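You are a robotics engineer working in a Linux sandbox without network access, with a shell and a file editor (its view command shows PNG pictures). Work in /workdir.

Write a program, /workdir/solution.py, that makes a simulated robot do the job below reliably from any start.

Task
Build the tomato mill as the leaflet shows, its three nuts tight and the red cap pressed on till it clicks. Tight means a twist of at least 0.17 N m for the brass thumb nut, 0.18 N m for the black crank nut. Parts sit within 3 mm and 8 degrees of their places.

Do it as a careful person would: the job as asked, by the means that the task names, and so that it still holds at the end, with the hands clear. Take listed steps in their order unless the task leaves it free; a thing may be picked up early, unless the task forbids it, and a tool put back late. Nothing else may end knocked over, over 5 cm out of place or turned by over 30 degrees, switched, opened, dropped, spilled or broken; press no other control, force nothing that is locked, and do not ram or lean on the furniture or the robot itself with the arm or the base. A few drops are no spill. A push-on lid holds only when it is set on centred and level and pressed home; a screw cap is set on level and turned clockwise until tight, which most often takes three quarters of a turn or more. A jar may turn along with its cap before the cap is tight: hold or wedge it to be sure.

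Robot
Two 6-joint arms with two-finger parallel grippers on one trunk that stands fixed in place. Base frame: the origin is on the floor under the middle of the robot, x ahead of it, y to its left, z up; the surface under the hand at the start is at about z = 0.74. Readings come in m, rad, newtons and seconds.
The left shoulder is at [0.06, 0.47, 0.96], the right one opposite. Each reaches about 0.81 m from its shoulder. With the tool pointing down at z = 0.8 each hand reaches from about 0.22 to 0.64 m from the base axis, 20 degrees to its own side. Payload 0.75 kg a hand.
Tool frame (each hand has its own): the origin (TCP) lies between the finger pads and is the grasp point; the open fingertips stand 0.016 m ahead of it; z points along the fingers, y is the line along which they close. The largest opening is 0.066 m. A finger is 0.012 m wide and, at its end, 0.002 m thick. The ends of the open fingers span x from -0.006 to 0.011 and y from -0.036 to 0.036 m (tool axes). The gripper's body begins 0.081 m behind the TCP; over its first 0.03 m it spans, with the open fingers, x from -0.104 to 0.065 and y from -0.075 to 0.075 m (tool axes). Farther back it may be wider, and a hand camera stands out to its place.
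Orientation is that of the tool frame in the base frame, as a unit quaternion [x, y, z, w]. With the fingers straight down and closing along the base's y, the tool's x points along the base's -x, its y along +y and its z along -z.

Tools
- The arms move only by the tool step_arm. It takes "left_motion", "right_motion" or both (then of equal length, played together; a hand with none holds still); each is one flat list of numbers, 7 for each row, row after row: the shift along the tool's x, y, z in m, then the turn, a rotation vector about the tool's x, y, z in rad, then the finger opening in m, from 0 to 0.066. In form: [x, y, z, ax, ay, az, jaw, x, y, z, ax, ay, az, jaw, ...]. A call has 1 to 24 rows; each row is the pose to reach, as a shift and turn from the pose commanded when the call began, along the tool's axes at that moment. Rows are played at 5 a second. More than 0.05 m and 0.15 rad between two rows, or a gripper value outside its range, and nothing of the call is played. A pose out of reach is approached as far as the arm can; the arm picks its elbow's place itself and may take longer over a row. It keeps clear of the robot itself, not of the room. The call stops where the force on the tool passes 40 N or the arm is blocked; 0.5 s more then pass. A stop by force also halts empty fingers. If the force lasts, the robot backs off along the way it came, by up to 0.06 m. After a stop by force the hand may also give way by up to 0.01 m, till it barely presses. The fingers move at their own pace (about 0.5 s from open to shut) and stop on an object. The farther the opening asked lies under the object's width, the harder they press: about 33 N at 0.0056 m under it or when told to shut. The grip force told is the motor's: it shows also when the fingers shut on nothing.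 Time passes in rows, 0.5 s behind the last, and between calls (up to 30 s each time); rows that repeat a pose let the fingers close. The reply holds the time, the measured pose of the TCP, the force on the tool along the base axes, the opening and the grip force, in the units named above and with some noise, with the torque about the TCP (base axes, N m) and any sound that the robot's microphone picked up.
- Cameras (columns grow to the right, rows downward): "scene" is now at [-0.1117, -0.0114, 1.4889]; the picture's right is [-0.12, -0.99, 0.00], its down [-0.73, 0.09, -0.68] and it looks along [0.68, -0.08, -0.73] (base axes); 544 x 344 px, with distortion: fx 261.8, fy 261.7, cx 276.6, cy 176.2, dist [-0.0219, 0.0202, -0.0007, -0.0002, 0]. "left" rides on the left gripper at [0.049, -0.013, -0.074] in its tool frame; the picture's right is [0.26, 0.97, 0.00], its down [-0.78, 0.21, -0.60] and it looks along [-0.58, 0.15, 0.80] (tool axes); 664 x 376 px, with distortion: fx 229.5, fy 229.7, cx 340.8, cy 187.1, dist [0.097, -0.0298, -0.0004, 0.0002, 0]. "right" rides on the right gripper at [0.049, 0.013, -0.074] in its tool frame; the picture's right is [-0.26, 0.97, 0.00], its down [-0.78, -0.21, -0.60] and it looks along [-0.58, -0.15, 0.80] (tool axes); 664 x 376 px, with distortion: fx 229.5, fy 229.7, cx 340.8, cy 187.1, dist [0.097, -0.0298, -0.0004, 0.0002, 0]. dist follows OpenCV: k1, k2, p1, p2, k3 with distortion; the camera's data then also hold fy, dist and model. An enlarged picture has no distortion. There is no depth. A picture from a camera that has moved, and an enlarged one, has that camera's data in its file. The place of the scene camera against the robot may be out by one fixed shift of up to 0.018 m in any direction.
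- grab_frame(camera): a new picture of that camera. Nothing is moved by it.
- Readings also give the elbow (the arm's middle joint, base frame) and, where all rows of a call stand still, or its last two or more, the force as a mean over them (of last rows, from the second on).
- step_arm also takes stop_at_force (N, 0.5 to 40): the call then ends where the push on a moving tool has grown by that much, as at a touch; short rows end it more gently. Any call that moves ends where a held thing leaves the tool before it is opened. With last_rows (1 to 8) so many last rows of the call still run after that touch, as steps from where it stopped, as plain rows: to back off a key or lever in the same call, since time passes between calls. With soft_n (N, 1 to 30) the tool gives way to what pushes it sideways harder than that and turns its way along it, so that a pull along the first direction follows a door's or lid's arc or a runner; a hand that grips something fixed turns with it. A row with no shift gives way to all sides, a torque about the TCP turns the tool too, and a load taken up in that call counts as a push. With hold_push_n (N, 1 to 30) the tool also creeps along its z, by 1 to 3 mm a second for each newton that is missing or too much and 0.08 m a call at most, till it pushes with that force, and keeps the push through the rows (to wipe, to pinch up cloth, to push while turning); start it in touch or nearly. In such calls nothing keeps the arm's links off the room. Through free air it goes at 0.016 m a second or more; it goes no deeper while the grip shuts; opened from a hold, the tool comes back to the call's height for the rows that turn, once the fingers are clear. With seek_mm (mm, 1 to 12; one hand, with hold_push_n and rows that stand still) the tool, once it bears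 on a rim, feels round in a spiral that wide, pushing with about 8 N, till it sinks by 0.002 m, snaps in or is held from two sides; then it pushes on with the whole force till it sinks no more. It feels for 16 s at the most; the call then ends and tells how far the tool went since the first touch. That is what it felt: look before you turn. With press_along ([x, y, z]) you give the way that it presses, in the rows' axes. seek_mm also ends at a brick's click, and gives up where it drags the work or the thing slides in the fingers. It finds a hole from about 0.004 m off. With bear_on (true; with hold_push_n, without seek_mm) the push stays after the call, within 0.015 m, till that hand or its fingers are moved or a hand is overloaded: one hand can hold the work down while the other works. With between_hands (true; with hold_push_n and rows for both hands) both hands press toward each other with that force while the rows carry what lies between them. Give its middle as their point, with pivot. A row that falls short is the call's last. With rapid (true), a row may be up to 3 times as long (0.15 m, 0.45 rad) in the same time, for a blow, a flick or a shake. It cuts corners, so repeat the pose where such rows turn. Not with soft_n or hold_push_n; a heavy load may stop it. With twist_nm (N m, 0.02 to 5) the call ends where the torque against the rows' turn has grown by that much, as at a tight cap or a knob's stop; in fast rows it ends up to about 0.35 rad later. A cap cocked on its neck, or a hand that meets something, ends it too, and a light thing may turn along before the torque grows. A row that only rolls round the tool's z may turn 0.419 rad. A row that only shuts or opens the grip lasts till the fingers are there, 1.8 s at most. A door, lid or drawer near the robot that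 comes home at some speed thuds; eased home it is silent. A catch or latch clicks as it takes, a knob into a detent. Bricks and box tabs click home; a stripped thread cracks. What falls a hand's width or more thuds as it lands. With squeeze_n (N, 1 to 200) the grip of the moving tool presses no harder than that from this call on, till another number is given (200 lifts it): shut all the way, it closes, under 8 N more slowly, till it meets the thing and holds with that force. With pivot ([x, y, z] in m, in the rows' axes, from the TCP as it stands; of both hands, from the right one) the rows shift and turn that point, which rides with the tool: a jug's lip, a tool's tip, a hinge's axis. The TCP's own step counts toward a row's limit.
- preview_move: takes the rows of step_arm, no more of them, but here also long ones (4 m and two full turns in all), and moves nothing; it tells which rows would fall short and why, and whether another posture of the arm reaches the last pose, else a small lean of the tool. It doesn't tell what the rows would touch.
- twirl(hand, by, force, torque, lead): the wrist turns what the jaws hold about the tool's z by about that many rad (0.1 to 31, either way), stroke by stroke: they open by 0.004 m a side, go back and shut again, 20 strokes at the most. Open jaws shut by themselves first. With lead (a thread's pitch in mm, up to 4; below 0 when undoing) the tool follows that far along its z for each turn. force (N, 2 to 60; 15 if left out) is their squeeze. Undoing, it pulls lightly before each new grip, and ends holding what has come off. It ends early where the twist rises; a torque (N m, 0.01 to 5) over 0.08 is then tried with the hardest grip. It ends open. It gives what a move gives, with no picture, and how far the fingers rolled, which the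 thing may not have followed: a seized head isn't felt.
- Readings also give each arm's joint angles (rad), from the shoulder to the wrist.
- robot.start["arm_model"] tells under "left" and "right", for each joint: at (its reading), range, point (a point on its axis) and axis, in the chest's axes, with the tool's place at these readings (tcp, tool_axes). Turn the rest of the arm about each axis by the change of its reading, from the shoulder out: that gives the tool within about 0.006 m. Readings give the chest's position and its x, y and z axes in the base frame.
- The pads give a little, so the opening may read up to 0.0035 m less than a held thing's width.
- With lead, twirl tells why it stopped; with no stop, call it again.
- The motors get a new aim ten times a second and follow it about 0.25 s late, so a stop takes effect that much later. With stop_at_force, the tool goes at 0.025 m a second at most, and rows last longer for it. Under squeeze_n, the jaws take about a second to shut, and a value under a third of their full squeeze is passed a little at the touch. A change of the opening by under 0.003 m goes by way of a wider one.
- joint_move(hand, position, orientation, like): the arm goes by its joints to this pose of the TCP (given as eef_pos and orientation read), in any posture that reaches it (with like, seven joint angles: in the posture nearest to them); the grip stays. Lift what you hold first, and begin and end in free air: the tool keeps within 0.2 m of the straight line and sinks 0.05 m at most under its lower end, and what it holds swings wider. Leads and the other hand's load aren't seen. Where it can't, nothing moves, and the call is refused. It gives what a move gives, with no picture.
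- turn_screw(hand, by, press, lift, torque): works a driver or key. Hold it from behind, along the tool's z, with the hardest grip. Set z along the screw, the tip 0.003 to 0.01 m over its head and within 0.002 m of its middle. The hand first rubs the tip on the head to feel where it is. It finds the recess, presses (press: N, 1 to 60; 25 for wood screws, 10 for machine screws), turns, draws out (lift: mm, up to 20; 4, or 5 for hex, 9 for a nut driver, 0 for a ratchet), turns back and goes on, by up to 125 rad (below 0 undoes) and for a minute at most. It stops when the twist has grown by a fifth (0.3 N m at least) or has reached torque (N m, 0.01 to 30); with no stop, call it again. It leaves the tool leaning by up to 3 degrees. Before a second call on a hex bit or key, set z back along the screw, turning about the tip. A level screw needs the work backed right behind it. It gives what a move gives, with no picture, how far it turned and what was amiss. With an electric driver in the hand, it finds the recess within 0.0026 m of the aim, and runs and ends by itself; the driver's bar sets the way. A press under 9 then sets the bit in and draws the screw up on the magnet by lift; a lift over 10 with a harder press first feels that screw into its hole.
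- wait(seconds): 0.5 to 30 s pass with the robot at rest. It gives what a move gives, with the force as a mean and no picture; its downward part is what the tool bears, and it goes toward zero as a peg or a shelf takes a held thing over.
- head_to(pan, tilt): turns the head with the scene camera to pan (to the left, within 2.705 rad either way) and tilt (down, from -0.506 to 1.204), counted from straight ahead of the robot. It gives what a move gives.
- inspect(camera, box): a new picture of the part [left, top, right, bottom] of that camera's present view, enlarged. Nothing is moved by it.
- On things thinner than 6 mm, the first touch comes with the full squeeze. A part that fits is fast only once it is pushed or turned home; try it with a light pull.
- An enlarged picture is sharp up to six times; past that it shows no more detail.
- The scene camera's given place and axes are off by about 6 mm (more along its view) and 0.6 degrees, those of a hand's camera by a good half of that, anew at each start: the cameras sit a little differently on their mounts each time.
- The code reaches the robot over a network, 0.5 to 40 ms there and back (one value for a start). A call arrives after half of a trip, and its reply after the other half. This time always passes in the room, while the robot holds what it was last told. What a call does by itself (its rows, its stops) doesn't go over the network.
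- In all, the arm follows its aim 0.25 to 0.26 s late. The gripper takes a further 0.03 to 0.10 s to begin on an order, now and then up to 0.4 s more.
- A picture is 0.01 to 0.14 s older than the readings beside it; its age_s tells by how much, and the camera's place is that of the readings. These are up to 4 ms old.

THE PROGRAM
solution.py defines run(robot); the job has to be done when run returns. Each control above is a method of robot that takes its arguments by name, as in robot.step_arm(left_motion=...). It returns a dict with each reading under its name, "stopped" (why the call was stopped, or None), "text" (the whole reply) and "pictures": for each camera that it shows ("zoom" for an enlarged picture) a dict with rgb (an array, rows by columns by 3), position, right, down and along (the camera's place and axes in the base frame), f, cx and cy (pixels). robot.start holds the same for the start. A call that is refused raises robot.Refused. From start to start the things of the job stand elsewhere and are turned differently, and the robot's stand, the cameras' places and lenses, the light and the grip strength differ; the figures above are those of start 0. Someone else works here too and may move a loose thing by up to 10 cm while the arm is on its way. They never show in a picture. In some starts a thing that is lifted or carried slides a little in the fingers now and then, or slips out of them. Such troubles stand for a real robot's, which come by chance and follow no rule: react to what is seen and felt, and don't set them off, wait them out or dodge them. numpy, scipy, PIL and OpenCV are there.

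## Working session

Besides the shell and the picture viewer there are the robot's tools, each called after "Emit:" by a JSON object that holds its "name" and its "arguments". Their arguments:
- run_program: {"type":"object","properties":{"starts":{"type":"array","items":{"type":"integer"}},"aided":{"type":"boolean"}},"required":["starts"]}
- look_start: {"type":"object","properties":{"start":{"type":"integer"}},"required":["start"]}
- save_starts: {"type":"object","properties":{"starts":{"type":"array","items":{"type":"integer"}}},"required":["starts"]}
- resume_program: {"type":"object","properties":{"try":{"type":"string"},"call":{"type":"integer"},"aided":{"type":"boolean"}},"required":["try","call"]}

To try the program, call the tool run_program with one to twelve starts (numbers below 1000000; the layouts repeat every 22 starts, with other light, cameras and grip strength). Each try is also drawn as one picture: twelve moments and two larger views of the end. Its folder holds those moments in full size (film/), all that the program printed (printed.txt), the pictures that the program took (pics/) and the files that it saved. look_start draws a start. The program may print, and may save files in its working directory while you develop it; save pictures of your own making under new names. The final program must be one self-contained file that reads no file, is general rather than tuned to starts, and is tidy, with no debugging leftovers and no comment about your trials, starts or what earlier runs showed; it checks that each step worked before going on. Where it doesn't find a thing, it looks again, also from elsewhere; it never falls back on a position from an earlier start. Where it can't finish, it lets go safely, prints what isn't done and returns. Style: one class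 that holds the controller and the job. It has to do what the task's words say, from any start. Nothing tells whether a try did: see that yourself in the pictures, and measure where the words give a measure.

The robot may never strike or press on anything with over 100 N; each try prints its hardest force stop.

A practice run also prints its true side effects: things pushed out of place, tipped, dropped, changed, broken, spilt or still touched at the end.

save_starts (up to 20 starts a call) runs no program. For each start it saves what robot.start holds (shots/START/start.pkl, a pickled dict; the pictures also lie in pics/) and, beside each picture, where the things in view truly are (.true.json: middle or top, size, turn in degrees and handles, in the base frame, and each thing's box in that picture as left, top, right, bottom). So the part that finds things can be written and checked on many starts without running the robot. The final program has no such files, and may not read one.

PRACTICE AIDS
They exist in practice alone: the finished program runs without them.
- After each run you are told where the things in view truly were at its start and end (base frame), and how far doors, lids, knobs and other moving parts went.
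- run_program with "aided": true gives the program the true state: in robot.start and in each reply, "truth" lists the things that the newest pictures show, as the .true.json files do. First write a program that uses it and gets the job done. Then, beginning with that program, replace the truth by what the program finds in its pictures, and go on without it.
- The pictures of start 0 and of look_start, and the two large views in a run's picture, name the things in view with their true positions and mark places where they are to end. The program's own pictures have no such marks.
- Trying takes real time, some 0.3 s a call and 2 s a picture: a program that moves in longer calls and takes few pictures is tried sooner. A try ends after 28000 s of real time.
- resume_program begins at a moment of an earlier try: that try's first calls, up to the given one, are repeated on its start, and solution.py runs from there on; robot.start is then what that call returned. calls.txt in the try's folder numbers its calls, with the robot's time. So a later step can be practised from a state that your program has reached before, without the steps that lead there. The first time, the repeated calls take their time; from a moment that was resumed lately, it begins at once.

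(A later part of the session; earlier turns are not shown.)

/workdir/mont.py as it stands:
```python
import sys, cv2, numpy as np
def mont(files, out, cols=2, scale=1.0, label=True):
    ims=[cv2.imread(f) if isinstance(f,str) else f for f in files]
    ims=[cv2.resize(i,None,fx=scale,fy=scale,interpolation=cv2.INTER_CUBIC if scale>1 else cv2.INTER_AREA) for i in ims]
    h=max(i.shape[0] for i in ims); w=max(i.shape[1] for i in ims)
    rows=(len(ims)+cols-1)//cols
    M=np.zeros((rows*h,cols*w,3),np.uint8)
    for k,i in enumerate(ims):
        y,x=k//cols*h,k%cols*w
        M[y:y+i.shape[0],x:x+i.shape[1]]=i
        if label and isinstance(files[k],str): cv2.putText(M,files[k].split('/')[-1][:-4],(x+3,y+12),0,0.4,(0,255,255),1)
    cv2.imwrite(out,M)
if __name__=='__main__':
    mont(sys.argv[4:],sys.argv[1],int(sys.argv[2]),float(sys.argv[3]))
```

```bash
cd /workdir && cat runs/005_start0/printed.txt | cut -c1-260
```

```text
/workdir/runs/005_start0 ['.link', 'solution.py', 'printed.txt', 'pics'] True 2
jm t 3.1 real 0.00 cmd [0. 0. 0.] err [-1.6  0.4 -3. ] rot [-0.5  0.3 -0.1] F [0.4, 0.2, 2.6] [0.553, 0.264, 0.0, 1.602, -0.003, 1.286, 0.555] [] None
still t 3.8 real 0.58 cmd [0. 0. 0.] err [-1.9  0.4 -4. ] rot [-0.5  0.5  0. ] F [-0.9, 0.8, 1.2] [0.553, 0.265, 0.0, 1.604, -0.003, 1.285, 0.553] [] None
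clock: 3.8
left_eef_pos: [0.2504, 0.4198, 1.0473]
left_orientation: [0.0, 1.0, 0.003, -0.007]
left_contact_force: [2.6, -1.8, 1.7]
left_mean force: [2.12, -1.59, 1.9]
left_ft_torque: [0.02, 0.03, 0.06]
left_opening: 0.066
left_grip_force: 0.0
left_joint angles: [0.262, -0.529, 0.0, 2.107, -0.003, 1.58, 0.26]
left_elbow: [-0.0369, 0.496, 1.2489]
right_eef_pos: [0.4181, -0.2496, 0.946]
right_orientation: [0.0, 1.0, -0.004, -0.004]
right_contact_force: [-0.9, 0.8, 1.2]
right_mean force: [-0.35, 0.28, 1.2]
right_ft_torque: [-0.02, 0.02, -0.06]
right_opening: 0.066
right_grip_force: 0.0
right_joint angles: [0.553, 0.265, 0.0, 1.604, -0.003, 1.285, 0.553]
right_elbow: [0.1758, -0.398, 1.234]
right joints allow a turn about the tool's z of: [2.443, -3.491]
chest position: [0.0, -0.0001, 0.96]
chest axes: [[1.0, 0.0, 0.0], [0.0, 1.0, 0.0], [0.0, 0.0, 1.0]]
head pan, tilt: [-0.12, 0.819]
wait t 5.4 real 1.04 cmd [0. 0. 0.] err [-1.9  0.3 -4.2] rot [-0.5  0.5  0. ] F [0.1, -0.4, 1.2] [0.553, 0.265, 0.0, 1.604, -0.003, 1.285, 0.553] [] None
wait t 6.9 real 1.49 cmd [0. 0. 0.] err [-2.   0.2 -4.5] rot [-0.5  0.5  0. ] F [-0.5, 0.5, 0.9] [0.553, 0.265, 0.0, 1.604, -0.003, 1.285, 0.553] [] None
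wait t 8.4 real 0.95 cmd [0. 0. 0.] err [-1.8  0.  -4.9] rot [-0.6  0.6  0. ] F [-0.7, -0.7, 1.4] [0.553, 0.267, 0.0, 1.606, -0.003, 1.285, 0.553] [] None
ax0 t 9.2 real 0.58 cmd [1. 0. 0.] err [-2.8  0.  -5. ] rot [-0.6  0.6  0. ] F [-0.9, -0.2, 0.5] [0.553, 0.267, 0.0, 1.606, -0.003, 1.285, 0.553] [] None
ax0 t 9.9 real 0.61 cmd [2. 0. 0.] err [-4.1 -0.2 -6.4] rot [-0.7  0.8  0. ] F [-3.0, -2.2, -1.2] [0.553, 0.271, 0.0, 1.604, -0.003, 1.285, 0.553] [] None
ax0 t 10.7 real 0.58 cmd [3. 0. 0.] err [-5.1  0.2 -7. ] rot [-0.7  0.9  0. ] F [-4.0, -2.3, -0.3] [0.552, 0.272, 0.0, 1.604, -0.003, 1.286, 0.552] [] None
ax0 t 11.4 real 1.04 cmd [4. 0. 0.] err [-5.7 -0.2 -7.4] rot [-0.8  1.   0. ] F [-4.6, -1.9, -0.6] [0.552, 0.274, 0.0, 1.602, -0.003, 1.286, 0.55] [] None
ax0 t 12.1 real 0.66 cmd [5. 0. 0.] err [-5.2 -1.  -8.1] rot [-0.8  1.   0. ] F [-4.2, -2.5, -1.1] [0.548, 0.278, 0.0, 1.599, -0.003, 1.286, 0.548] [] None
ax0 t 12.9 real 0.63 cmd [6. 0. 0.] err [-5.5 -0.6 -7.5] rot [-0.8  1.   0. ] F [-4.9, -1.9, -1.3] [0.548, 0.279, 0.0, 1.595, -0.003, 1.29, 0.548] [] None
ax0 t 13.6 real 0.64 cmd [7. 0. 0.] err [-5.1 -0.2 -8.4] rot [-0.8  1.   0. ] F [-3.8, -2.0, -0.5] [0.548, 0.286, 0.0, 1.588, -0.003, 1.29, 0.546] [] None
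ax0 t 14.3 real 0.68 cmd [8. 0. 0.] err [-5.7 -0.6 -8.3] rot [-0.8  1.   0. ] F [-5.0, -2.9, -1.1] [0.546, 0.286, 0.0, 1.588, -0.003, 1.292, 0.545] [] None
ax0 t 15.1 real 0.58 cmd [7. 0. 0.] err [-4.3 -0.6 -8.1] rot [-0.8  1.   0. ] F [-3.6, -1.4, -1.3] [0.545, 0.288, 0.0, 1.585, -0.002, 1.292, 0.545] [] None
ax0 t 15.8 real 0.54 cmd [6. 0. 0.] err [-3.2 -0.7 -8.1] rot [-0.8  1.   0. ] F [-2.1, -0.3, 0.0] [0.545, 0.288, 0.0, 1.585, -0.002, 1.292, 0.545] [] None
ax0 t 16.6 real 1.20 cmd [5. 0. 0.] err [-2.2 -0.7 -8.1] rot [-0.8  1.   0. ] F [-0.4, 0.8, -0.5] [0.545, 0.288, 0.0, 1.585, -0.002, 1.292, 0.545] [] None
ax0 t 17.3 real 0.60 cmd [4. 0. 0.] err [-1.1 -0.7 -8.2] rot [-0.8  1.   0. ] F [2.5, 1.2, 1.0] [0.545, 0.288, 0.0, 1.587, -0.002, 1.29, 0.545] [] None
ax0 t 18.1 real 0.64 cmd [3. 0. 0.] err [-0.1 -0.8 -8.4] rot [-0.8  1.   0. ] F [2.7, 2.3, 1.0] [0.545, 0.288, 0.0, 1.587, -0.002, 1.29, 0.545] [] None
ax0 t 18.8 real 0.66 cmd [2. 0. 0.] err [-0.3 -1.4 -9.9] rot [-0.9  1.1  0. ] F [3.5, 1.8, 0.1] [0.545, 0.286, 0.0, 1.592, -0.002, 1.288, 0.545] [] None
ax0 t 19.5 real 0.56 cmd [1. 0. 0.] err [ -0.3  -2.1 -11.5] rot [-1.   1.3  0. ] F [4.6, 2.4, 0.5] [0.545, 0.286, 0.0, 1.599, -0.002, 1.286, 0.545] [] None
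ax0 t 20.3 real 0.58 cmd [0. 0. 0.] err [  0.6  -2.1 -11.5] rot [-1.   1.3  0. ] F [4.7, 1.5, -0.1] [0.545, 0.286, 0.0, 1.599, -0.002, 1.286, 0.545] [] None
ax0 t 21.0 real 0.59 cmd [-1.  0.  0.] err [  0.5  -2.7 -11.6] rot [-1.   1.4 -0.1] F [5.0, 2.8, -0.2] [0.545, 0.283, 0.0, 1.604, -0.002, 1.285, 0.545] [] None
ax0 t 21.8 real 1.04 cmd [-2.  0.  0.] err [  1.   -3.  -11.7] rot [-1.   1.4 -0.1] F [4.7, 2.4, 0.0] [0.545, 0.281, 0.0, 1.607, -0.002, 1.285, 0.546] [] None
ax0 t 22.5 real 0.55 cmd [-3.  0.  0.] err [  0.5  -3.2 -11.4] rot [-1.   1.4 -0.1] F [5.2, 2.0, 0.7] [0.546, 0.278, 0.0, 1.613, -0.002, 1.283, 0.548] [] None
ax0 t 23.2 real 0.50 cmd [-4.  0.  0.] err [  1.4  -3.2 -11.4] rot [-1.   1.4 -0.1] F [4.8, 1.7, 0.5] [0.546, 0.278, 0.0, 1.613, -0.002, 1.283, 0.548] [] None
ax0 t 24.0 real 0.66 cmd [-3.  0.  0.] err [  0.3  -3.2 -11.4] rot [-1.   1.4 -0.1] F [3.7, 2.8, -0.4] [0.546, 0.276, 0.0, 1.614, -0.002, 1.283, 0.548] [] None
ax0 t 24.7 real 0.50 cmd [-2.  0.  0.] err [ -0.8  -3.1 -11.4] rot [-1.   1.4 -0.1] F [3.5, 1.5, -0.2] [0.546, 0.276, 0.0, 1.614, -0.002, 1.283, 0.548] [] None
ax0 t 25.5 real 0.49 cmd [-1.  0.  0.] err [ -1.8  -3.1 -11.3] rot [-1.   1.4 -0.1] F [1.8, 1.7, -0.3] [0.546, 0.276, 0.0, 1.614, -0.002, 1.283, 0.548] [] None
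ax0 t 26.2 real 0.58 cmd [0. 0. 0.] err [ -2.8  -2.9 -11.1] rot [-1.   1.4 -0.1] F [-1.3, -0.8, -1.3] [0.548, 0.276, 0.0, 1.613, -0.002, 1.283, 0.548] [] None
ax1 t 26.9 real 0.99 cmd [0. 1. 0.] err [ -2.8  -3.9 -11. ] rot [-1.   1.4 -0.1] F [-2.6, -1.7, -1.6] [0.548, 0.276, 0.0, 1.613, -0.002, 1.283, 0.548] [] None
ax1 t 27.7 real 0.59 cmd [0. 2. 0.] err [ -2.7  -4.8 -10.9] rot [-1.   1.4 -0.1] F [-1.7, -2.4, -1.3] [0.548, 0.276, 0.0, 1.613, -0.002, 1.283, 0.548] [] None
ax1 t 28.4 real 0.56 cmd [0. 3. 0.] err [ -2.4  -5.2 -10. ] rot [-1.   1.3 -0.1] F [-3.2, -1.9, -1.8] [0.548, 0.276, 0.0, 1.609, -0.002, 1.285, 0.55] [] None
ax1 t 29.2 real 0.57 cmd [0. 4. 0.] err [-2.6 -5.4 -9.7] rot [-0.9  1.3 -0.1] F [-3.0, -2.5, -0.6] [0.55, 0.276, 0.0, 1.609, -0.002, 1.285, 0.552] [] None
ax1 t 29.9 real 0.54 cmd [0. 5. 0.] err [-3.  -4.9 -9. ] rot [-0.9  1.1  0. ] F [-2.9, -3.6, -1.5] [0.553, 0.276, 0.0, 1.606, -0.002, 1.286, 0.553] [] None
ax1 t 30.8 real 0.69 cmd [0. 6. 0.] err [-3.1 -5.2 -9. ] rot [-0.9  1.   0. ] F [-3.0, -2.3, -1.0] [0.555, 0.276, 0.0, 1.606, -0.002, 1.286, 0.555] [] None
ax1 t 31.5 real 0.61 cmd [0. 7. 0.] err [-2.8 -5.2 -7.9] rot [-0.8  1.   0. ] F [-4.3, -2.8, -0.8] [0.557, 0.276, 0.0, 1.6, -0.002, 1.288, 0.557] [] None
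ax1 t 32.2 real 0.96 cmd [0. 8. 0.] err [-3.1 -5.3 -7.8] rot [-0.8  1.   0. ] F [-3.5, -3.3, -1.4] [0.559, 0.276, 0.0, 1.6, -0.002, 1.288, 0.559] [] None
ax1 t 33.0 real 0.46 cmd [0. 7. 0.] err [-3.  -4.2 -7.7] rot [-0.8  1.   0. ] F [-4.0, -2.6, -0.6] [0.559, 0.276, 0.0, 1.6, -0.002, 1.288, 0.559] [] None
ax1 t 33.7 real 0.48 cmd [0. 6. 0.] err [-3.  -3.1 -7.7] rot [-0.8  1.   0. ] F [-2.8, -1.3, 0.4] [0.559, 0.278, 0.0, 1.599, -0.002, 1.288, 0.559] [] None
ax1 t 34.5 real 0.67 cmd [0. 5. 0.] err [-2.9 -2.  -7.7] rot [-0.8  1.   0. ] F [-2.1, -0.8, -0.8] [0.559, 0.278, 0.0, 1.599, -0.002, 1.288, 0.559] [] None
ax1 t 35.2 real 0.67 cmd [0. 4. 0.] err [-2.7 -0.9 -7.7] rot [-0.7  0.9  0. ] F [-1.0, -0.3, 0.7] [0.559, 0.278, 0.0, 1.599, -0.002, 1.288, 0.559] [] None
ax1 t 35.9 real 0.64 cmd [0. 3. 0.] err [-2.6  0.2 -7.7] rot [-0.7  0.9  0. ] F [0.5, 0.8, -0.8] [0.559, 0.278, 0.0, 1.599, -0.002, 1.286, 0.559] [] None
ax1 t 36.7 real 0.65 cmd [0. 2. 0.] err [-2.4  1.1 -7.6] rot [-0.7  0.9  0. ] F [1.8, 1.2, 0.4] [0.559, 0.278, 0.0, 1.599, -0.002, 1.286, 0.559] [] None
ax1 t 37.4 real 0.91 cmd [0. 1. 0.] err [-2.4  2.  -7.6] rot [-0.7  0.9  0.1] F [1.5, 1.1, -0.3] [0.559, 0.278, 0.0, 1.599, -0.002, 1.286, 0.557] [] None
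ax1 t 38.2 real 0.46 cmd [0. 0. 0.] err [-2.1  2.2 -7.5] rot [-0.7  0.9  0.1] F [3.2, 3.1, 0.3] [0.557, 0.278, 0.0, 1.6, -0.002, 1.286, 0.555] [] None
ax1 t 39.0 real 0.50 cmd [ 0. -1.  0.] err [-2.   2.3 -8.3] rot [-0.8  1.   0. ] F [2.9, 3.2, 1.1] [0.555, 0.278, 0.0, 1.602, -0.002, 1.285, 0.553] [] None
ax1 t 39.8 real 0.43 cmd [ 0. -2.  0.] err [-2.3  2.  -9.4] rot [-0.8  1.1  0. ] F [2.7, 2.6, -0.4] [0.552, 0.278, 0.0, 1.606, -0.002, 1.285, 0.552] [] None
ax1 t 40.5 real 0.47 cmd [ 0. -3.  0.] err [-2.   1.9 -9.9] rot [-0.8  1.1  0. ] F [4.7, 2.2, 0.3] [0.55, 0.276, 0.0, 1.607, -0.002, 1.283, 0.55] [] None
ax1 t 41.2 real 0.47 cmd [ 0. -4.  0.] err [ -1.7   2.  -10.1] rot [-0.9  1.1  0. ] F [3.6, 2.2, 0.1] [0.548, 0.276, 0.0, 1.609, -0.002, 1.283, 0.548] [] None
ax1 t 42.0 real 0.61 cmd [ 0. -3.  0.] err [ -2.2   0.6 -10.6] rot [-0.9  1.1  0. ] F [4.2, 2.4, 0.1] [0.548, 0.276, 0.0, 1.611, -0.002, 1.281, 0.546] [] None
ax1 t 42.7 real 1.05 cmd [ 0. -2.  0.] err [ -2.2  -0.5 -10.6] rot [-0.9  1.3  0. ] F [1.4, 0.7, 0.3] [0.548, 0.276, 0.0, 1.611, -0.002, 1.283, 0.546] [] None
ax1 t 43.5 real 0.47 cmd [ 0. -1.  0.] err [ -2.3  -1.6 -10.5] rot [-1.   1.3  0. ] F [0.7, 0.1, -0.7] [0.548, 0.276, 0.0, 1.611, -0.002, 1.283, 0.546] [] None
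ax1 t 44.2 real 0.47 cmd [0. 0. 0.] err [ -2.4  -2.7 -10.4] rot [-1.   1.3  0. ] F [-1.0, -1.2, -0.4] [0.548, 0.276, 0.0, 1.611, -0.002, 1.285, 0.546] [] None
ax2 t 44.9 real 0.51 cmd [0. 0. 1.] err [ -2.4  -2.7 -11.3] rot [-1.   1.3  0. ] F [1.7, 1.1, -1.1] [0.548, 0.276, 0.0, 1.611, -0.002, 1.285, 0.546] [] None
ax2 t 45.7 real 0.48 cmd [0. 0. 2.] err [ -2.7  -2.8 -12.2] rot [-1.   1.4  0. ] F [0.2, 0.2, -1.2] [0.548, 0.276, 0.0, 1.611, -0.002, 1.286, 0.546] [] None
ax2 t 46.4 real 0.49 cmd [0. 0. 3.] err [ -3.4  -3.3 -13.1] rot [-1.   1.6  0. ] F [-0.2, -0.7, -1.5] [0.548, 0.276, 0.0, 1.611, -0.002, 1.29, 0.546] [] None
ax2 t 47.2 real 0.48 cmd [0. 0. 4.] err [ -3.9  -3.5 -13.8] rot [-1.1  1.7  0. ] F [-0.2, -0.5, -0.5] [0.548, 0.276, 0.0, 1.609, -0.002, 1.295, 0.546] [] None
ax2 t 47.9 real 0.95 cmd [0. 0. 5.] err [ -3.9  -3.4 -14.2] rot [-1.1  1.7  0. ] F [-1.4, -0.1, -1.8] [0.548, 0.276, 0.0, 1.607, -0.002, 1.295, 0.546] [] None
ax2 t 48.6 real 0.45 cmd [0. 0. 6.] err [ -3.7  -3.3 -14.6] rot [-1.3  1.8  0. ] F [-1.4, -0.5, -2.5] [0.548, 0.276, 0.0, 1.606, -0.002, 1.3, 0.546] [] None
ax2 t 49.4 real 0.45 cmd [0. 0. 7.] err [ -4.2  -3.3 -14.8] rot [-1.3  1.8  0. ] F [-0.8, -0.3, -1.4] [0.548, 0.276, 0.0, 1.604, -0.002, 1.304, 0.546] [] None
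ax2 t 50.1 real 0.47 cmd [0. 0. 8.] err [ -3.9  -3.5 -15.1] rot [-1.3  1.8  0. ] F [-1.6, 0.6, -2.4] [0.548, 0.276, 0.0, 1.6, -0.002, 1.307, 0.546] [] None
ax2 t 50.9 real 0.46 cmd [0. 0. 7.] err [ -3.7  -3.3 -13.9] rot [-1.3  1.8  0. ] F [-0.4, 0.7, -1.5] [0.548, 0.274, 0.0, 1.6, -0.002, 1.307, 0.548] [] None
ax2 t 51.6 real 0.57 cmd [0. 0. 6.] err [ -3.3  -3.1 -13.1] rot [-1.3  1.7  0. ] F [0.4, 0.0, -1.6] [0.548, 0.274, 0.0, 1.6, -0.002, 1.304, 0.548] [] None
ax2 t 52.3 real 0.50 cmd [0. 0. 5.] err [ -2.8  -2.8 -12. ] rot [-1.1  1.6  0. ] F [1.7, 0.9, 0.0] [0.548, 0.274, 0.0, 1.6, -0.002, 1.302, 0.548] [] None
ax2 t 53.1 real 0.97 cmd [0. 0. 4.] err [ -2.6  -2.4 -10.6] rot [-1.   1.5  0. ] F [0.5, 0.3, -1.2] [0.548, 0.274, 0.0, 1.6, -0.002, 1.3, 0.548] [] None
ax2 t 53.8 real 0.47 cmd [0. 0. 3.] err [-2.1 -2.1 -9.5] rot [-0.9  1.3  0. ] F [0.6, 0.1, 0.3] [0.548, 0.274, 0.0, 1.6, -0.002, 1.297, 0.548] [] None
ax2 t 54.6 real 0.52 cmd [0. 0. 2.] err [-1.5 -1.6 -8.5] rot [-0.8  1.1  0. ] F [0.7, 0.3, 0.4] [0.548, 0.274, 0.0, 1.6, -0.002, 1.293, 0.548] [] None
ax2 t 55.3 real 0.51 cmd [0. 0. 1.] err [-0.4 -1.2 -7.6] rot [-0.7  0.9  0. ] F [2.8, 1.5, 0.7] [0.548, 0.274, 0.0, 1.6, -0.002, 1.288, 0.548] [] None
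ax2 t 56.0 real 0.61 cmd [0. 0. 0.] err [-0.4 -1.1 -6.7] rot [-0.7  0.8  0. ] F [2.7, 0.7, 1.2] [0.548, 0.274, 0.0, 1.6, -0.002, 1.286, 0.548] [] None
ax2 t 56.8 real 0.57 cmd [ 0.  0. -1.] err [ 0.  -0.9 -5.8] rot [-0.6  0.7  0. ] F [0.6, 1.3, 0.8] [0.548, 0.274, 0.0, 1.6, -0.002, 1.285, 0.548] [] None
ax2 t 57.5 real 0.57 cmd [ 0.  0. -2.] err [-0.1 -0.9 -5.5] rot [-0.6  0.7  0. ] F [2.0, 1.9, 1.9] [0.548, 0.274, 0.0, 1.604, -0.002, 1.279, 0.548] [] None
ax2 t 58.3 real 1.16 cmd [ 0.  0. -3.] err [-0.3 -1.1 -5.2] rot [-0.5  0.7  0. ] F [1.2, -0.2, 1.3] [0.548, 0.274, 0.0, 1.606, -0.002, 1.278, 0.548] [] None
ax2 t 59.0 real 0.60 cmd [ 0.  0. -4.] err [-0.4 -1.2 -4.3] rot [-0.6  0.7  0. ] F [1.2, 0.1, 1.5] [0.548, 0.274, 0.0, 1.606, -0.002, 1.278, 0.548] [] None
ax2 t 59.8 real 0.57 cmd [ 0.  0. -3.] err [-0.5 -1.2 -5.4] rot [-0.6  0.7  0. ] F [1.2, 0.3, 0.4] [0.548, 0.274, 0.0, 1.607, -0.002, 1.278, 0.548] [] None
ax2 t 60.5 real 0.81 cmd [ 0.  0. -2.] err [-0.5 -1.2 -6.5] rot [-0.6  0.7  0. ] F [1.1, 0.8, 1.1] [0.548, 0.274, 0.0, 1.607, -0.002, 1.278, 0.548] [] None
ax2 t 61.2 real 0.68 cmd [ 0.  0. -1.] err [-0.9 -1.6 -7.5] rot [-0.7  0.9  0. ] F [0.9, 0.5, 0.1] [0.548, 0.274, 0.0, 1.607, -0.002, 1.281, 0.548] [] None
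ax2 t 62.0 real 0.62 cmd [0. 0. 0.] err [-1.4 -1.9 -8.5] rot [-0.8  1.   0. ] F [1.5, 0.0, -0.2] [0.548, 0.274, 0.0, 1.607, -0.002, 1.283, 0.548] [] None
grab 1.0886573791503906
inspect 0.6531333923339844
inspect 0.6501946449279785
long t 67.4 real 3.02 cmd [ 0.  0. 23.] err [ -3.   -2.5 -16.4] rot [-1.4  1.9  0. ] F [-0.3, -0.4, -4.0] [0.548, 0.267, 0.0, 1.566, -0.002, 1.353, 0.548] [] None
{'stopped': None, 'text': 'right hand would fall short: row 1 (row 1: the arm is stretched; short by 0.137 m and 0.0 rad; no clear posture reaches the last pose from here)', 'right hand would fall short': 'row 1 (row 1: the arm is stretched; short by 0.137 m a
```

```bash
cd /workdir && python3 -c "
import pickle,cv2
from mont import mont
ims=[]
for s in range(20):
    p=pickle.load(open(f'shots/{s}/start.pkl','rb'))['pictures']['scene']
    im=p['rgb'][:,:,::-1].copy(); cv2.putText(im,str(s),(5,25),0,0.8,(0,255,255),2); ims.append(im)
mont(ims,'v/a.png',4,0.8)
"
```

```text
(no output)
```

View /workdir/v/a.png

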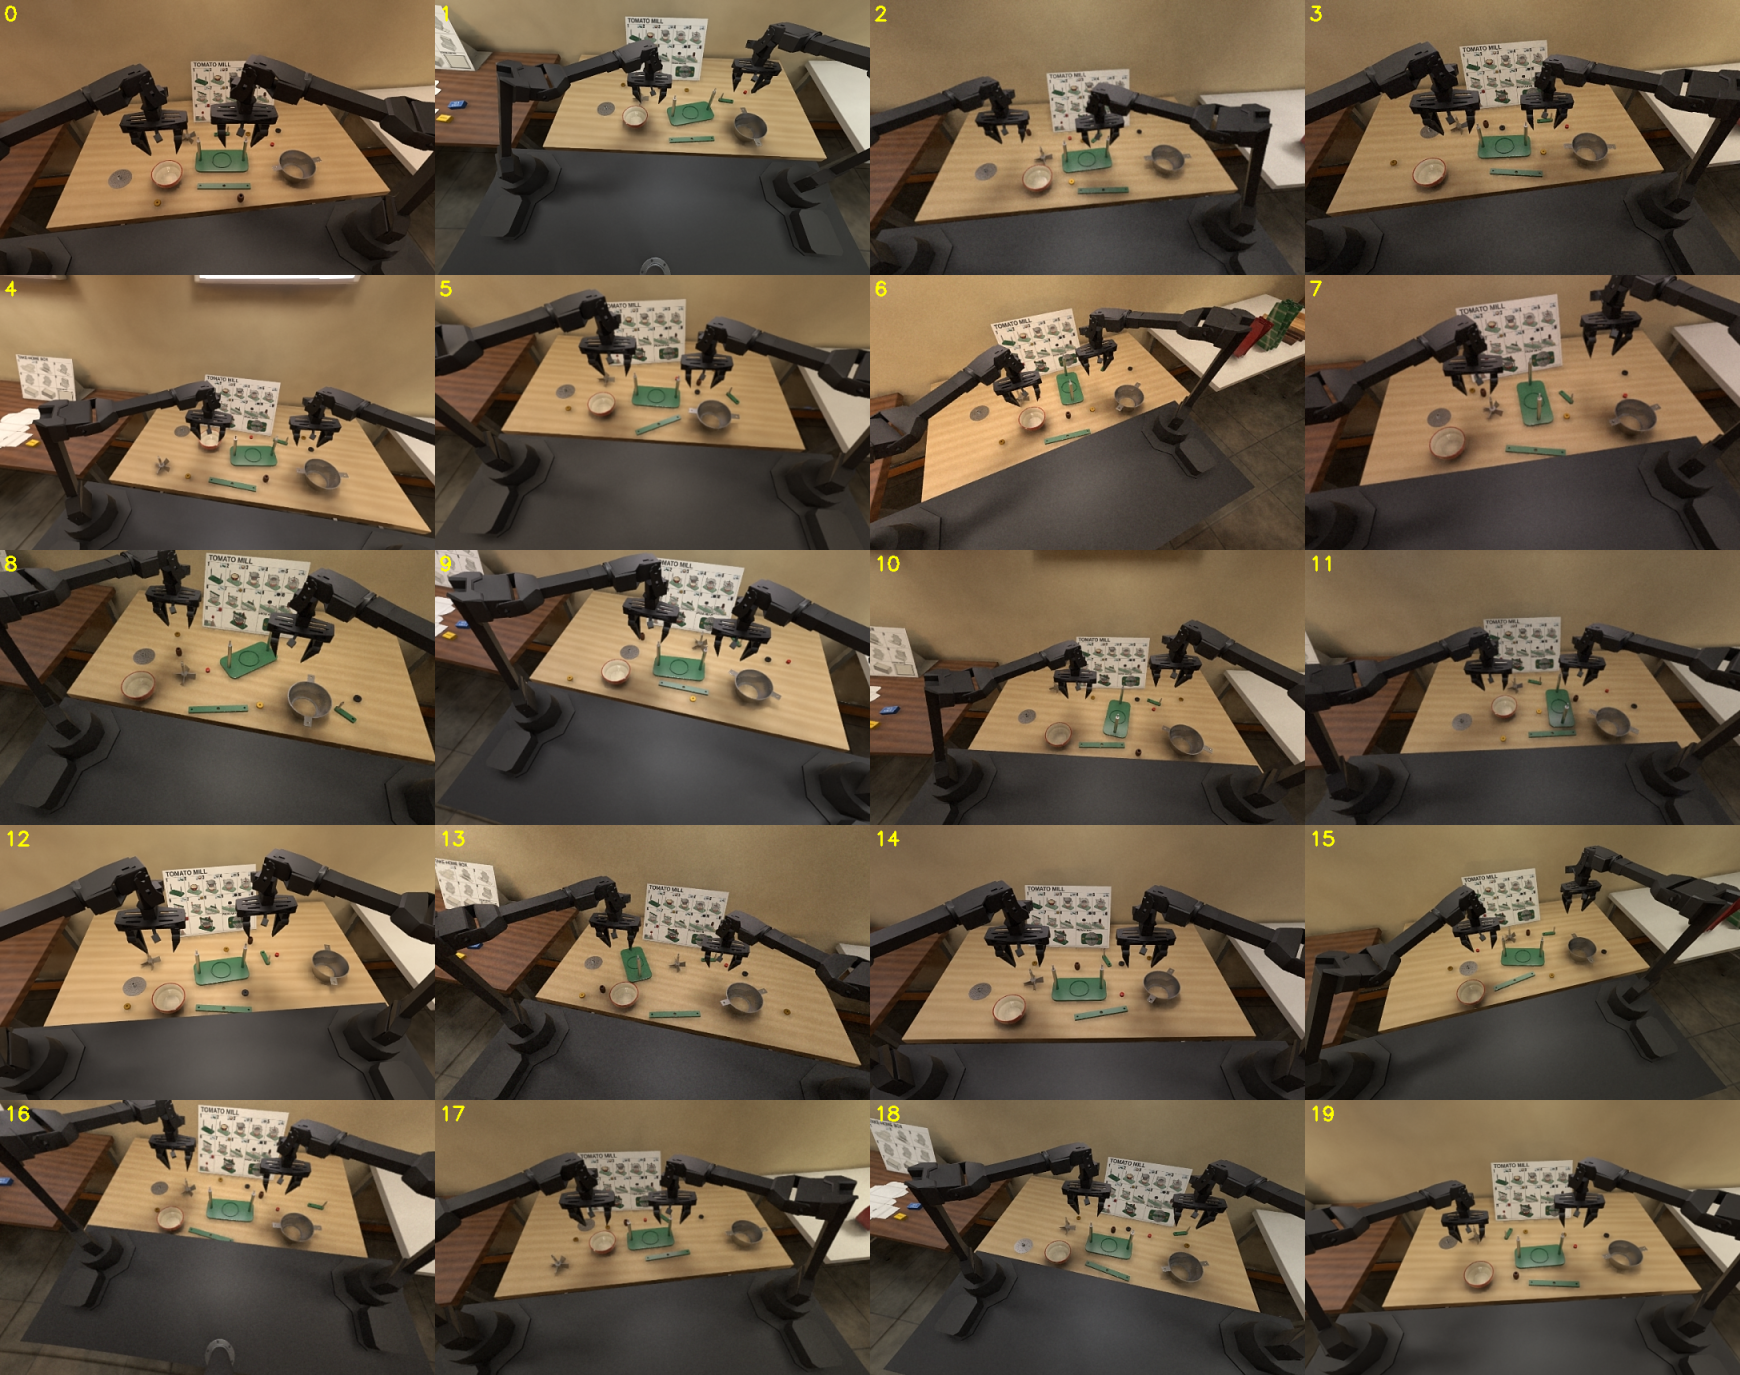

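```bash
cd /workdir && mkdir -p dev && cat > dev/kin.py <<'EOF'
import numpy as np
from scipy.spatial.transform import Rotation
SIDE={'left':-1.0,'right':1.0}
def rot_z(a):
    c,s=np.cos(a),np.sin(a); return np.array([[c,-s,0],[s,c,0],[0,0,1.]])
def rot_y(a):
    c,s=np.cos(a),np.sin(a); return np.array([[c,0,s],[0,1.,0],[-s,0,c]])
def rot_x(a):
    c,s=np.cos(a),np.sin(a); return np.array([[1.,0,0],[0,c,-s],[0,s,c]])
def rot(v): return Rotation.from_rotvec(np.array(v,float)).as_matrix()
def rotvec(R): return Rotation.from_matrix(R).as_rotvec()
def pose(R=None,p=(0,0,0)):
    T=np.eye(4)
    if R is not None: T[:3,:3]=R
    T[:3,3]=p; return T
def inv(T): return pose(T[:3,:3].T,-T[:3,:3].T@T[:3,3])
def wrap(a): return (a+np.pi)%(2*np.pi)-np.pi
UP=(0.05955,0.3); FORE=0.3; HAND=0.1997
LU=np.hypot(*UP); AU=np.arctan2(*UP)
def shoulder(h): return np.array([0.06,-0.47*SIDE[h],0.96])
def chain(h,q):
    s=SIDE[h]; S=shoulder(h)
    R1=rot_z(s*q[0]); E=S+R1@rot_y(q[1])@[UP[0],0,UP[1]]
    R3=R1@rot_y(q[1]+q[2]); W=E+R3[:,2]*FORE
    R4=R3@rot_z(s*q[3]); R5=R4@rot_y(q[4]); R=R5@rot_z(s*q[5])
    axes=np.array([[0,0,s],R1[:,1],R1[:,1],s*R3[:,2],R4[:,1],s*R[:,2]])
    return pose(R,W+R[:,2]*HAND),axes,np.array([S,S,E,W,W,W])
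def fk(h,q): return chain(h,q)[0]
def jac(h,q):
    T,a,p=chain(h,q)
    return np.vstack([np.cross(a,T[:3,3]-p).T,a.T])
def ik(h,T,roll=0.):
    s=SIDE[h]; W=T[:3,3]-T[:3,2]*HAND-shoulder(h)
    d=np.linalg.norm(W); c=(d*d-LU*LU-FORE*FORE)/(2*LU*FORE)
    if abs(c)>1: return None
    b=np.arccos(c); a1=np.arctan2(W[1],W[0])
    q2=np.arctan2(np.hypot(W[0],W[1]),W[2])-np.arctan2(FORE*np.sin(b),LU+FORE*c)-AU
    q3=b+AU
    M=(rot_z(a1)@rot_y(q2+q3)).T@T[:3,:3]
    q7=s*np.arctan2(M[2,1],-M[2,0])
    return np.array([s*a1,q2,q3,s*np.arctan2(M[1,2],M[0,2]),np.arccos(np.clip(M[2,2],-1,1)),roll+wrap(q7-roll)])
def read_pose(r,h): return pose(Rotation.from_quat(r[h+'_orientation']).as_matrix(),r[h+'_eef_pos'])
def read_q(r,h): return np.delete(np.array(r[h+'_joint angles']),2)
def tool(h,p,tilt=0.,roll=0.,az=None):
    """tool leaning outward by tilt (about heading az), rolled about own z"""
    S=shoulder(h)
    if az is None: az=np.arctan2(p[1]-S[1],p[0]-S[0])
    return pose(rot_z(az)@rot_y(np.pi-tilt)@rot_z(roll),p)
EOF
cat > dev/drv.py <<'EOF'
import numpy as np, pickle, time
from kin import *
class Drv:
    def __init__(s,robot):
        s.robot=robot; s.r=robot.start; s.q={h:read_q(s.r,h) for h in SIDE}; s.jaw={h:0.066 for h in SIDE}; s.log=[]; s.n=0
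    def rec(s,r,tag):
        s.r=r; s.log.append(dict(tag=tag,cmd={h:s.q[h].copy() for h in SIDE},r={k:v for k,v in r.items() if k not in('pictures','text')})); s.n+=1
        return r
    def jm(s,h,T):
        q=ik(h,T); T=fk(h,q)
        r=s.robot.joint_move(hand=h,position=T[:3,3].tolist(),orientation=Rotation.from_matrix(T[:3,:3]).as_quat().tolist(),like=np.insert(q,2,0).tolist())
        s.q[h]=q; return s.rec(r,'jm')
    def rows(s,h,qs,tag='rows',**k):
        for i in range(0,len(qs),24):
            T0=inv(fk(h,s.q[h])); rows=[]
            for q in qs[i:i+24]:
                D=T0@fk(h,q); rows+=[*D[:3,3],*rotvec(D[:3,:3]),s.jaw[h]]
            r=s.robot.step_arm(**{h+'_motion':[float(x) for x in rows]},**k); s.q[h]=np.array(q); s.rec(r,tag)
            if r['stopped']: print('STOP',r['stopped']); break
        return r
    def line(s,h,T,step=0.04,hold=0,**k):
        T0=fk(h,s.q[h]); w=rotvec(T0[:3,:3].T@T[:3,:3]); d=T[:3,3]-T0[:3,3]
        n=int(max(1,np.ceil(np.linalg.norm(d)/step),np.ceil(np.linalg.norm(w)/0.13)))
        qs=[];q=s.q[h]
        for i in range(1,n+1):
            q=ik(h,pose(T0[:3,:3]@rot(w*i/n),T0[:3,3]+d*i/n),q[5]); qs.append(q)
        return s.rows(h,qs+[q]*hold,**k)
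    def joint(s,h,q1,hold=0,**k):
        q0=s.q[h]; n=1
        while True:
            qs=[q0+(q1-q0)*i/n for i in range(n+1)]; Ts=[fk(h,q) for q in qs]
            if all(np.linalg.norm(a[:3,3]-b[:3,3])<0.045 and np.linalg.norm(rotvec(a[:3,:3].T@b[:3,:3]))<0.14 for a,b in zip(Ts,Ts[1:])): break
            n+=1
        return s.rows(h,qs[1:]+[q1]*hold,**k)
    def pic(s,cam,box=None,tag=''):
        if box is None: box=[0,0,664,376] if cam!='scene' else [0,0,544,344]
        r=s.robot.inspect(camera=cam,box=[int(round(b)) for b in box]); s.n+=1
        p=r['pictures']['zoom']
        s.log.append(dict(tag='pic',name=tag,cam=cam,n=s.n,box=box,pic={k:v for k,v in p.items() if k!='rgb'},truth=r.get('truth')))
        return p
    def zoom(s,cam,p,P,rad,tag=''):
        W,H=(664,376) if cam!='scene' else (544,344)
        b=s.robot.start['pictures'][cam]
        d=np.array(P)-p['position']; z=d@p['along']; u,v=b['cx']+b['f']*(d@p['right'])/z,b['cy']+b['f']*(d@p['down'])/z
        hh=min(H/2,max(H/12,b['f']*rad/z)); w=hh*W/H
        u=np.clip(u,w,W-w); v=np.clip(v,hh,H-hh)
        return s.pic(cam,[u-w,v-hh,u+w,v+hh],tag)
    def save(s): pickle.dump(s.log,open('log.pkl','wb'))
EOF
cat > solution.py <<'EOF'
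import sys; sys.path.insert(0,'/workdir/dev')
from drv import *
def run(robot):
    d=Drv(robot); t0=time.time()
    truth=robot.start['truth']
    print(type(truth))
    if isinstance(truth,dict): truth=truth['things']
    park={h:tool(h,[0.25,-0.45*SIDE[h],1.05]) for h in SIDE}
    for h in SIDE: d.jm(h,park[h])
    d.rec(robot.head_to(pan=0,tilt=0.9),'head')
    p=d.pic('scene',tag='all')
    things={(t['name'],tuple(t['centre'])):t for t in truth}
    for (n,c),t in things.items():
        if 'leaflet' not in n: d.zoom('scene',p,c,np.linalg.norm(t['size'])*0.45,n)
    rng=np.random.default_rng(1)
    S=np.array([c for (n,c) in things if 'stand' in n][0])
    for h in SIDE:
        k=0
        while k<14:
            P=np.array([rng.uniform(0.25,0.6),rng.uniform(-0.45,0.45),rng.uniform(0.97,1.08)])
            T=tool(h,P,rng.uniform(-0.2,0.8),rng.uniform(-2.6,2.6)); T[:3,:3]=T[:3,:3]@rot_x(rng.uniform(-0.3,0.3))
            q=ik(h,T)
            if q is None or q[2]<0.5 or abs(q[3])>1.2 or not 0.4<q[4]<2.0 or abs(q[5])>2.8: continue
            if P[1]*SIDE[h]>0.15: continue
            v=(inv(T)@[*(S-[0,0,0.05]),1])[:3]-[0.049,0,-0.074]
            a=np.arctan2(-v[0],v[2]); b=np.arctan2(v[1],np.hypot(v[0],v[2]))
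            if not(0.22<a<0.5 and abs(b)<0.25 and np.linalg.norm(v)<0.4): continue
            k+=1
            d.joint(h,q,hold=2); d.pic(h,tag='calib')
            if k<=3:
                for j in (1,-1,1,-1):
                    d.rows(h,[q+j*0.03*np.array([1,-1,1,1,-1,1])]*2+[q]*2,tag='wig'); d.pic(h,tag='wig')
        d.joint(h,ik(h,park[h]))
    d.save(); print('real',time.time()-t0, time.strftime('%X'))
EOF
```

```text
(no output)
```

Emit:
{"name": "run_program", "arguments": {"starts": [0,3,8,10], "aided": true}}

```text
start 0: the program ran to its end; ended at 135 s after 124 calls; force stops 0; side effects: none; picture: runs/006_start0/film.png
truly, at the start (base frame, m): tomato mill stand middle [0.459, -0.091, 0.819], turned -96.0 degrees; sauce bowl middle [0.392, 0.136, 0.766], turned -88.0 degrees; mill hopper middle [0.367, -0.386, 0.773], turned -83.0 degrees; sieve disc middle [0.417, 0.336, 0.75], turned 123.0 degrees; mill rotor middle [0.618, 0.056, 0.786], turned -159.0 degrees; mill bridge middle [0.332, -0.085, 0.745], turned -96.0 degrees; mill crank middle [0.628, -0.112, 0.767], turned -90.0 degrees; wooden grip middle [0.267, -0.139, 0.758], turned -94.0 degrees; brass thumb nut middle [0.287, 0.172, 0.746], turned 144.0 degrees; brass thumb nut middle [0.612, -0.241, 0.746], turned -87.0 degrees; black crank nut middle [0.619, -0.397, 0.747], turned 97.0 degrees; red grip cap middle [0.532, -0.341, 0.747], turned 61.0 degrees
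truly, at the end (base frame, m): tomato mill stand middle [0.459, -0.091, 0.819], turned -96.0 degrees; sauce bowl middle [0.392, 0.136, 0.766], turned -88.0 degrees; mill hopper middle [0.367, -0.386, 0.773], turned -83.0 degrees; sieve disc middle [0.417, 0.336, 0.75], turned 123.0 degrees; mill rotor middle [0.618, 0.056, 0.786], turned -159.0 degrees; mill bridge middle [0.332, -0.085, 0.745], turned -96.0 degrees; mill crank middle [0.628, -0.112, 0.767], turned -90.0 degrees; wooden grip middle [0.267, -0.139, 0.758], turned -94.0 degrees; brass thumb nut middle [0.287, 0.172, 0.746], turned 144.0 degrees; brass thumb nut middle [0.612, -0.241, 0.746], turned -87.0 degrees; black crank nut middle [0.619, -0.397, 0.747], turned 97.0 degrees; red grip cap middle [0.532, -0.341, 0.747], turned 61.0 degrees
<class 'list'>
real 169.16330695152283 09:37:35

start 3: the program ran to its end; ended at 142 s after 125 calls; force stops 0; side effects: none; picture: runs/006_start3/film.png
truly, at the start (base frame, m): tomato mill stand middle [0.446, -0.003, 0.819], turned -95.0 degrees; sauce bowl middle [0.334, 0.289, 0.766], turned -167.0 degrees; mill hopper middle [0.354, -0.349, 0.773], turned -99.0 degrees; sieve disc middle [0.594, 0.339, 0.75], turned -62.0 degrees; mill rotor middle [0.592, 0.202, 0.786], turned -168.0 degrees; mill bridge middle [0.308, -0.04, 0.745], turned -101.0 degrees; mill crank middle [0.582, -0.213, 0.767], turned -90.0 degrees; wooden grip middle [0.585, 0.075, 0.758], turned -79.0 degrees; brass thumb nut middle [0.423, 0.462, 0.746], turned -4.0 degrees; brass thumb nut middle [0.392, -0.167, 0.746], turned 11.0 degrees; black crank nut middle [0.559, -0.001, 0.747], turned -34.0 degrees; red grip cap middle [0.526, -0.309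, 0.747], turned 80.0 degrees
truly, at the end (base frame, m): tomato mill stand middle [0.446, -0.003, 0.819], turned -95.0 degrees; sauce bowl middle [0.334, 0.289, 0.766], turned -167.0 degrees; mill hopper middle [0.354, -0.349, 0.773], turned -99.0 degrees; sieve disc middle [0.594, 0.339, 0.75], turned -62.0 degrees; mill rotor middle [0.592, 0.202, 0.786], turned -168.0 degrees; mill bridge middle [0.308, -0.04, 0.745], turned -101.0 degrees; mill crank middle [0.582, -0.213, 0.767], turned -90.0 degrees; wooden grip middle [0.585, 0.075, 0.758], turned -79.0 degrees; brass thumb nut middle [0.423, 0.462, 0.746], turned -4.0 degrees; brass thumb nut middle [0.392, -0.167, 0.746], turned 11.0 degrees; black crank nut middle [0.559, -0.001, 0.747], turned -34.0 degrees; red grip cap middle [0.526, -0.309, 0.747], turned 80.0 degrees
<class 'list'>
real 174.7385630607605 09:37:40

start 8: the program ran to its end; ended at 139 s after 124 calls; force stops 0; side effects: none; picture: runs/006_start8/film.png
truly, at the start (base frame, m): tomato mill stand middle [0.539, 0.039, 0.819], turned 131.0 degrees; sauce bowl middle [0.301, 0.413, 0.766], turned 18.0 degrees; mill hopper middle [0.352, -0.19, 0.773], turned -4.0 degrees; sieve disc middle [0.475, 0.477, 0.75], turned 53.0 degrees; mill rotor middle [0.405, 0.273, 0.786], turned 81.0 degrees; mill bridge middle [0.283, 0.113, 0.745], turned -76.0 degrees; mill crank middle [0.352, -0.331, 0.767], turned 56.0 degrees; wooden grip middle [0.514, 0.332, 0.758], turned -87.0 degrees; brass thumb nut middle [0.625, 0.377, 0.746], turned -69.0 degrees; brass thumb nut middle [0.327, -0.031, 0.746], turned 173.0 degrees; black crank nut middle [0.427, -0.379, 0.747], turned -19.0 degrees; red grip cap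 middle [0.45, 0.192, 0.747], turned 22.0 degrees
truly, at the end (base frame, m): tomato mill stand middle [0.539, 0.039, 0.819], turned 131.0 degrees; sauce bowl middle [0.301, 0.413, 0.766], turned 18.0 degrees; mill hopper middle [0.352, -0.19, 0.773], turned -4.0 degrees; sieve disc middle [0.475, 0.477, 0.75], turned 53.0 degrees; mill rotor middle [0.405, 0.273, 0.786], turned 81.0 degrees; mill bridge middle [0.283, 0.113, 0.745], turned -76.0 degrees; mill crank middle [0.352, -0.331, 0.767], turned 56.0 degrees; wooden grip middle [0.514, 0.332, 0.758], turned -87.0 degrees; brass thumb nut middle [0.625, 0.377, 0.746], turned -69.0 degrees; brass thumb nut middle [0.327, -0.031, 0.746], turned 173.0 degrees; black crank nut middle [0.427, -0.379, 0.747], turned -19.0 degrees; red grip cap middle [0.45, 0.192, 0.747], turned 22.0 degrees
<class 'list'>
real 169.28668880462646 09:37:37

start 10: the program ran to its end; ended at 144 s after 128 calls; force stops 0; side effects: none; picture: runs/006_start10/film.png
truly, at the start (base frame, m): tomato mill stand middle [0.433, -0.099, 0.819], turned -11.0 degrees; sauce bowl middle [0.296, 0.184, 0.766], turned 179.0 degrees; mill hopper middle [0.293, -0.389, 0.773], turned 59.0 degrees; sieve disc middle [0.416, 0.382, 0.75], turned -50.0 degrees; mill rotor middle [0.636, 0.268, 0.786], turned 14.0 degrees; mill bridge middle [0.272, -0.018, 0.745], turned -87.0 degrees; mill crank middle [0.552, -0.313, 0.767], turned -117.0 degrees; wooden grip middle [0.239, -0.181, 0.758], turned -33.0 degrees; brass thumb nut middle [0.566, 0.038, 0.746], turned -118.0 degrees; brass thumb nut middle [0.58, -0.474, 0.746], turned 146.0 degrees; black crank nut middle [0.566, -0.219, 0.747], turned 49.0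 degrees; red grip cap middle [0.5, -0.302, 0.747], turned -9.0 degrees
truly, at the end (base frame, m): tomato mill stand middle [0.433, -0.099, 0.819], turned -11.0 degrees; sauce bowl middle [0.296, 0.184, 0.766], turned 179.0 degrees; mill hopper middle [0.293, -0.389, 0.773], turned 59.0 degrees; sieve disc middle [0.416, 0.382, 0.75], turned -50.0 degrees; mill rotor middle [0.636, 0.268, 0.786], turned 14.0 degrees; mill bridge middle [0.272, -0.018, 0.745], turned -87.0 degrees; mill crank middle [0.552, -0.313, 0.767], turned -117.0 degrees; wooden grip middle [0.239, -0.181, 0.758], turned -33.0 degrees; brass thumb nut middle [0.566, 0.038, 0.746], turned -118.0 degrees; brass thumb nut middle [0.58, -0.474, 0.746], turned 146.0 degrees; black crank nut middle [0.566, -0.219, 0.747], turned 49.0 degrees; red grip cap middle [0.5, -0.302, 0.747], turned -9.0 degrees
<class 'list'>
real 174.04570055007935 09:37:39
```

```bash
cd /workdir && cat > dev/logs.py <<'EOF'
import pickle, cv2, numpy as np, json
def load(run):
    L=pickle.load(open(f'/workdir/runs/{run}/log.pkl','rb')); last=None; pics=[]
    for e in L:
        if e['tag']=='pic':
            e['file']=f"/workdir/runs/{run}/pics/{e['n']:03d}_zoom.png"; e['state']=last; pics.append(e)
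        else: last=e
    return L,pics
def rgb(e): return cv2.imread(e['file'])[:,:,::-1].copy()
EOF
python3 -c "
import sys; sys.path.insert(0,'dev')
from logs import *; from mont import mont
L,P=load('006_start3')
c=[e for e in P if e['name']=='calib']
print(c[0]['pic'], rgb(c[0]).shape)
mont([e['file'] for e in c[::3]][:9],'v/a.png',3,0.8)
"
```

```text
[ WARN:0@0.019] global loadsave.cpp:275 findDecoder imread_('/workdir/runs/006_start3/pics/018_zoom.png'): can't open/read file: check file path/integrity
Traceback (most recent call last):
  File "<string>", line 6, in <module>
    print(c[0]['pic'], rgb(c[0]).shape)
                       ~~~^^^^^^
  File "/workdir/dev/logs.py", line 9, in rgb
    def rgb(e): return cv2.imread(e['file'])[:,:,::-1].copy()
                       ~~~~~~~~~~~~~~~~~~~~~^^^^^^^^^^
TypeError: 'NoneType' object is not subscriptable
```

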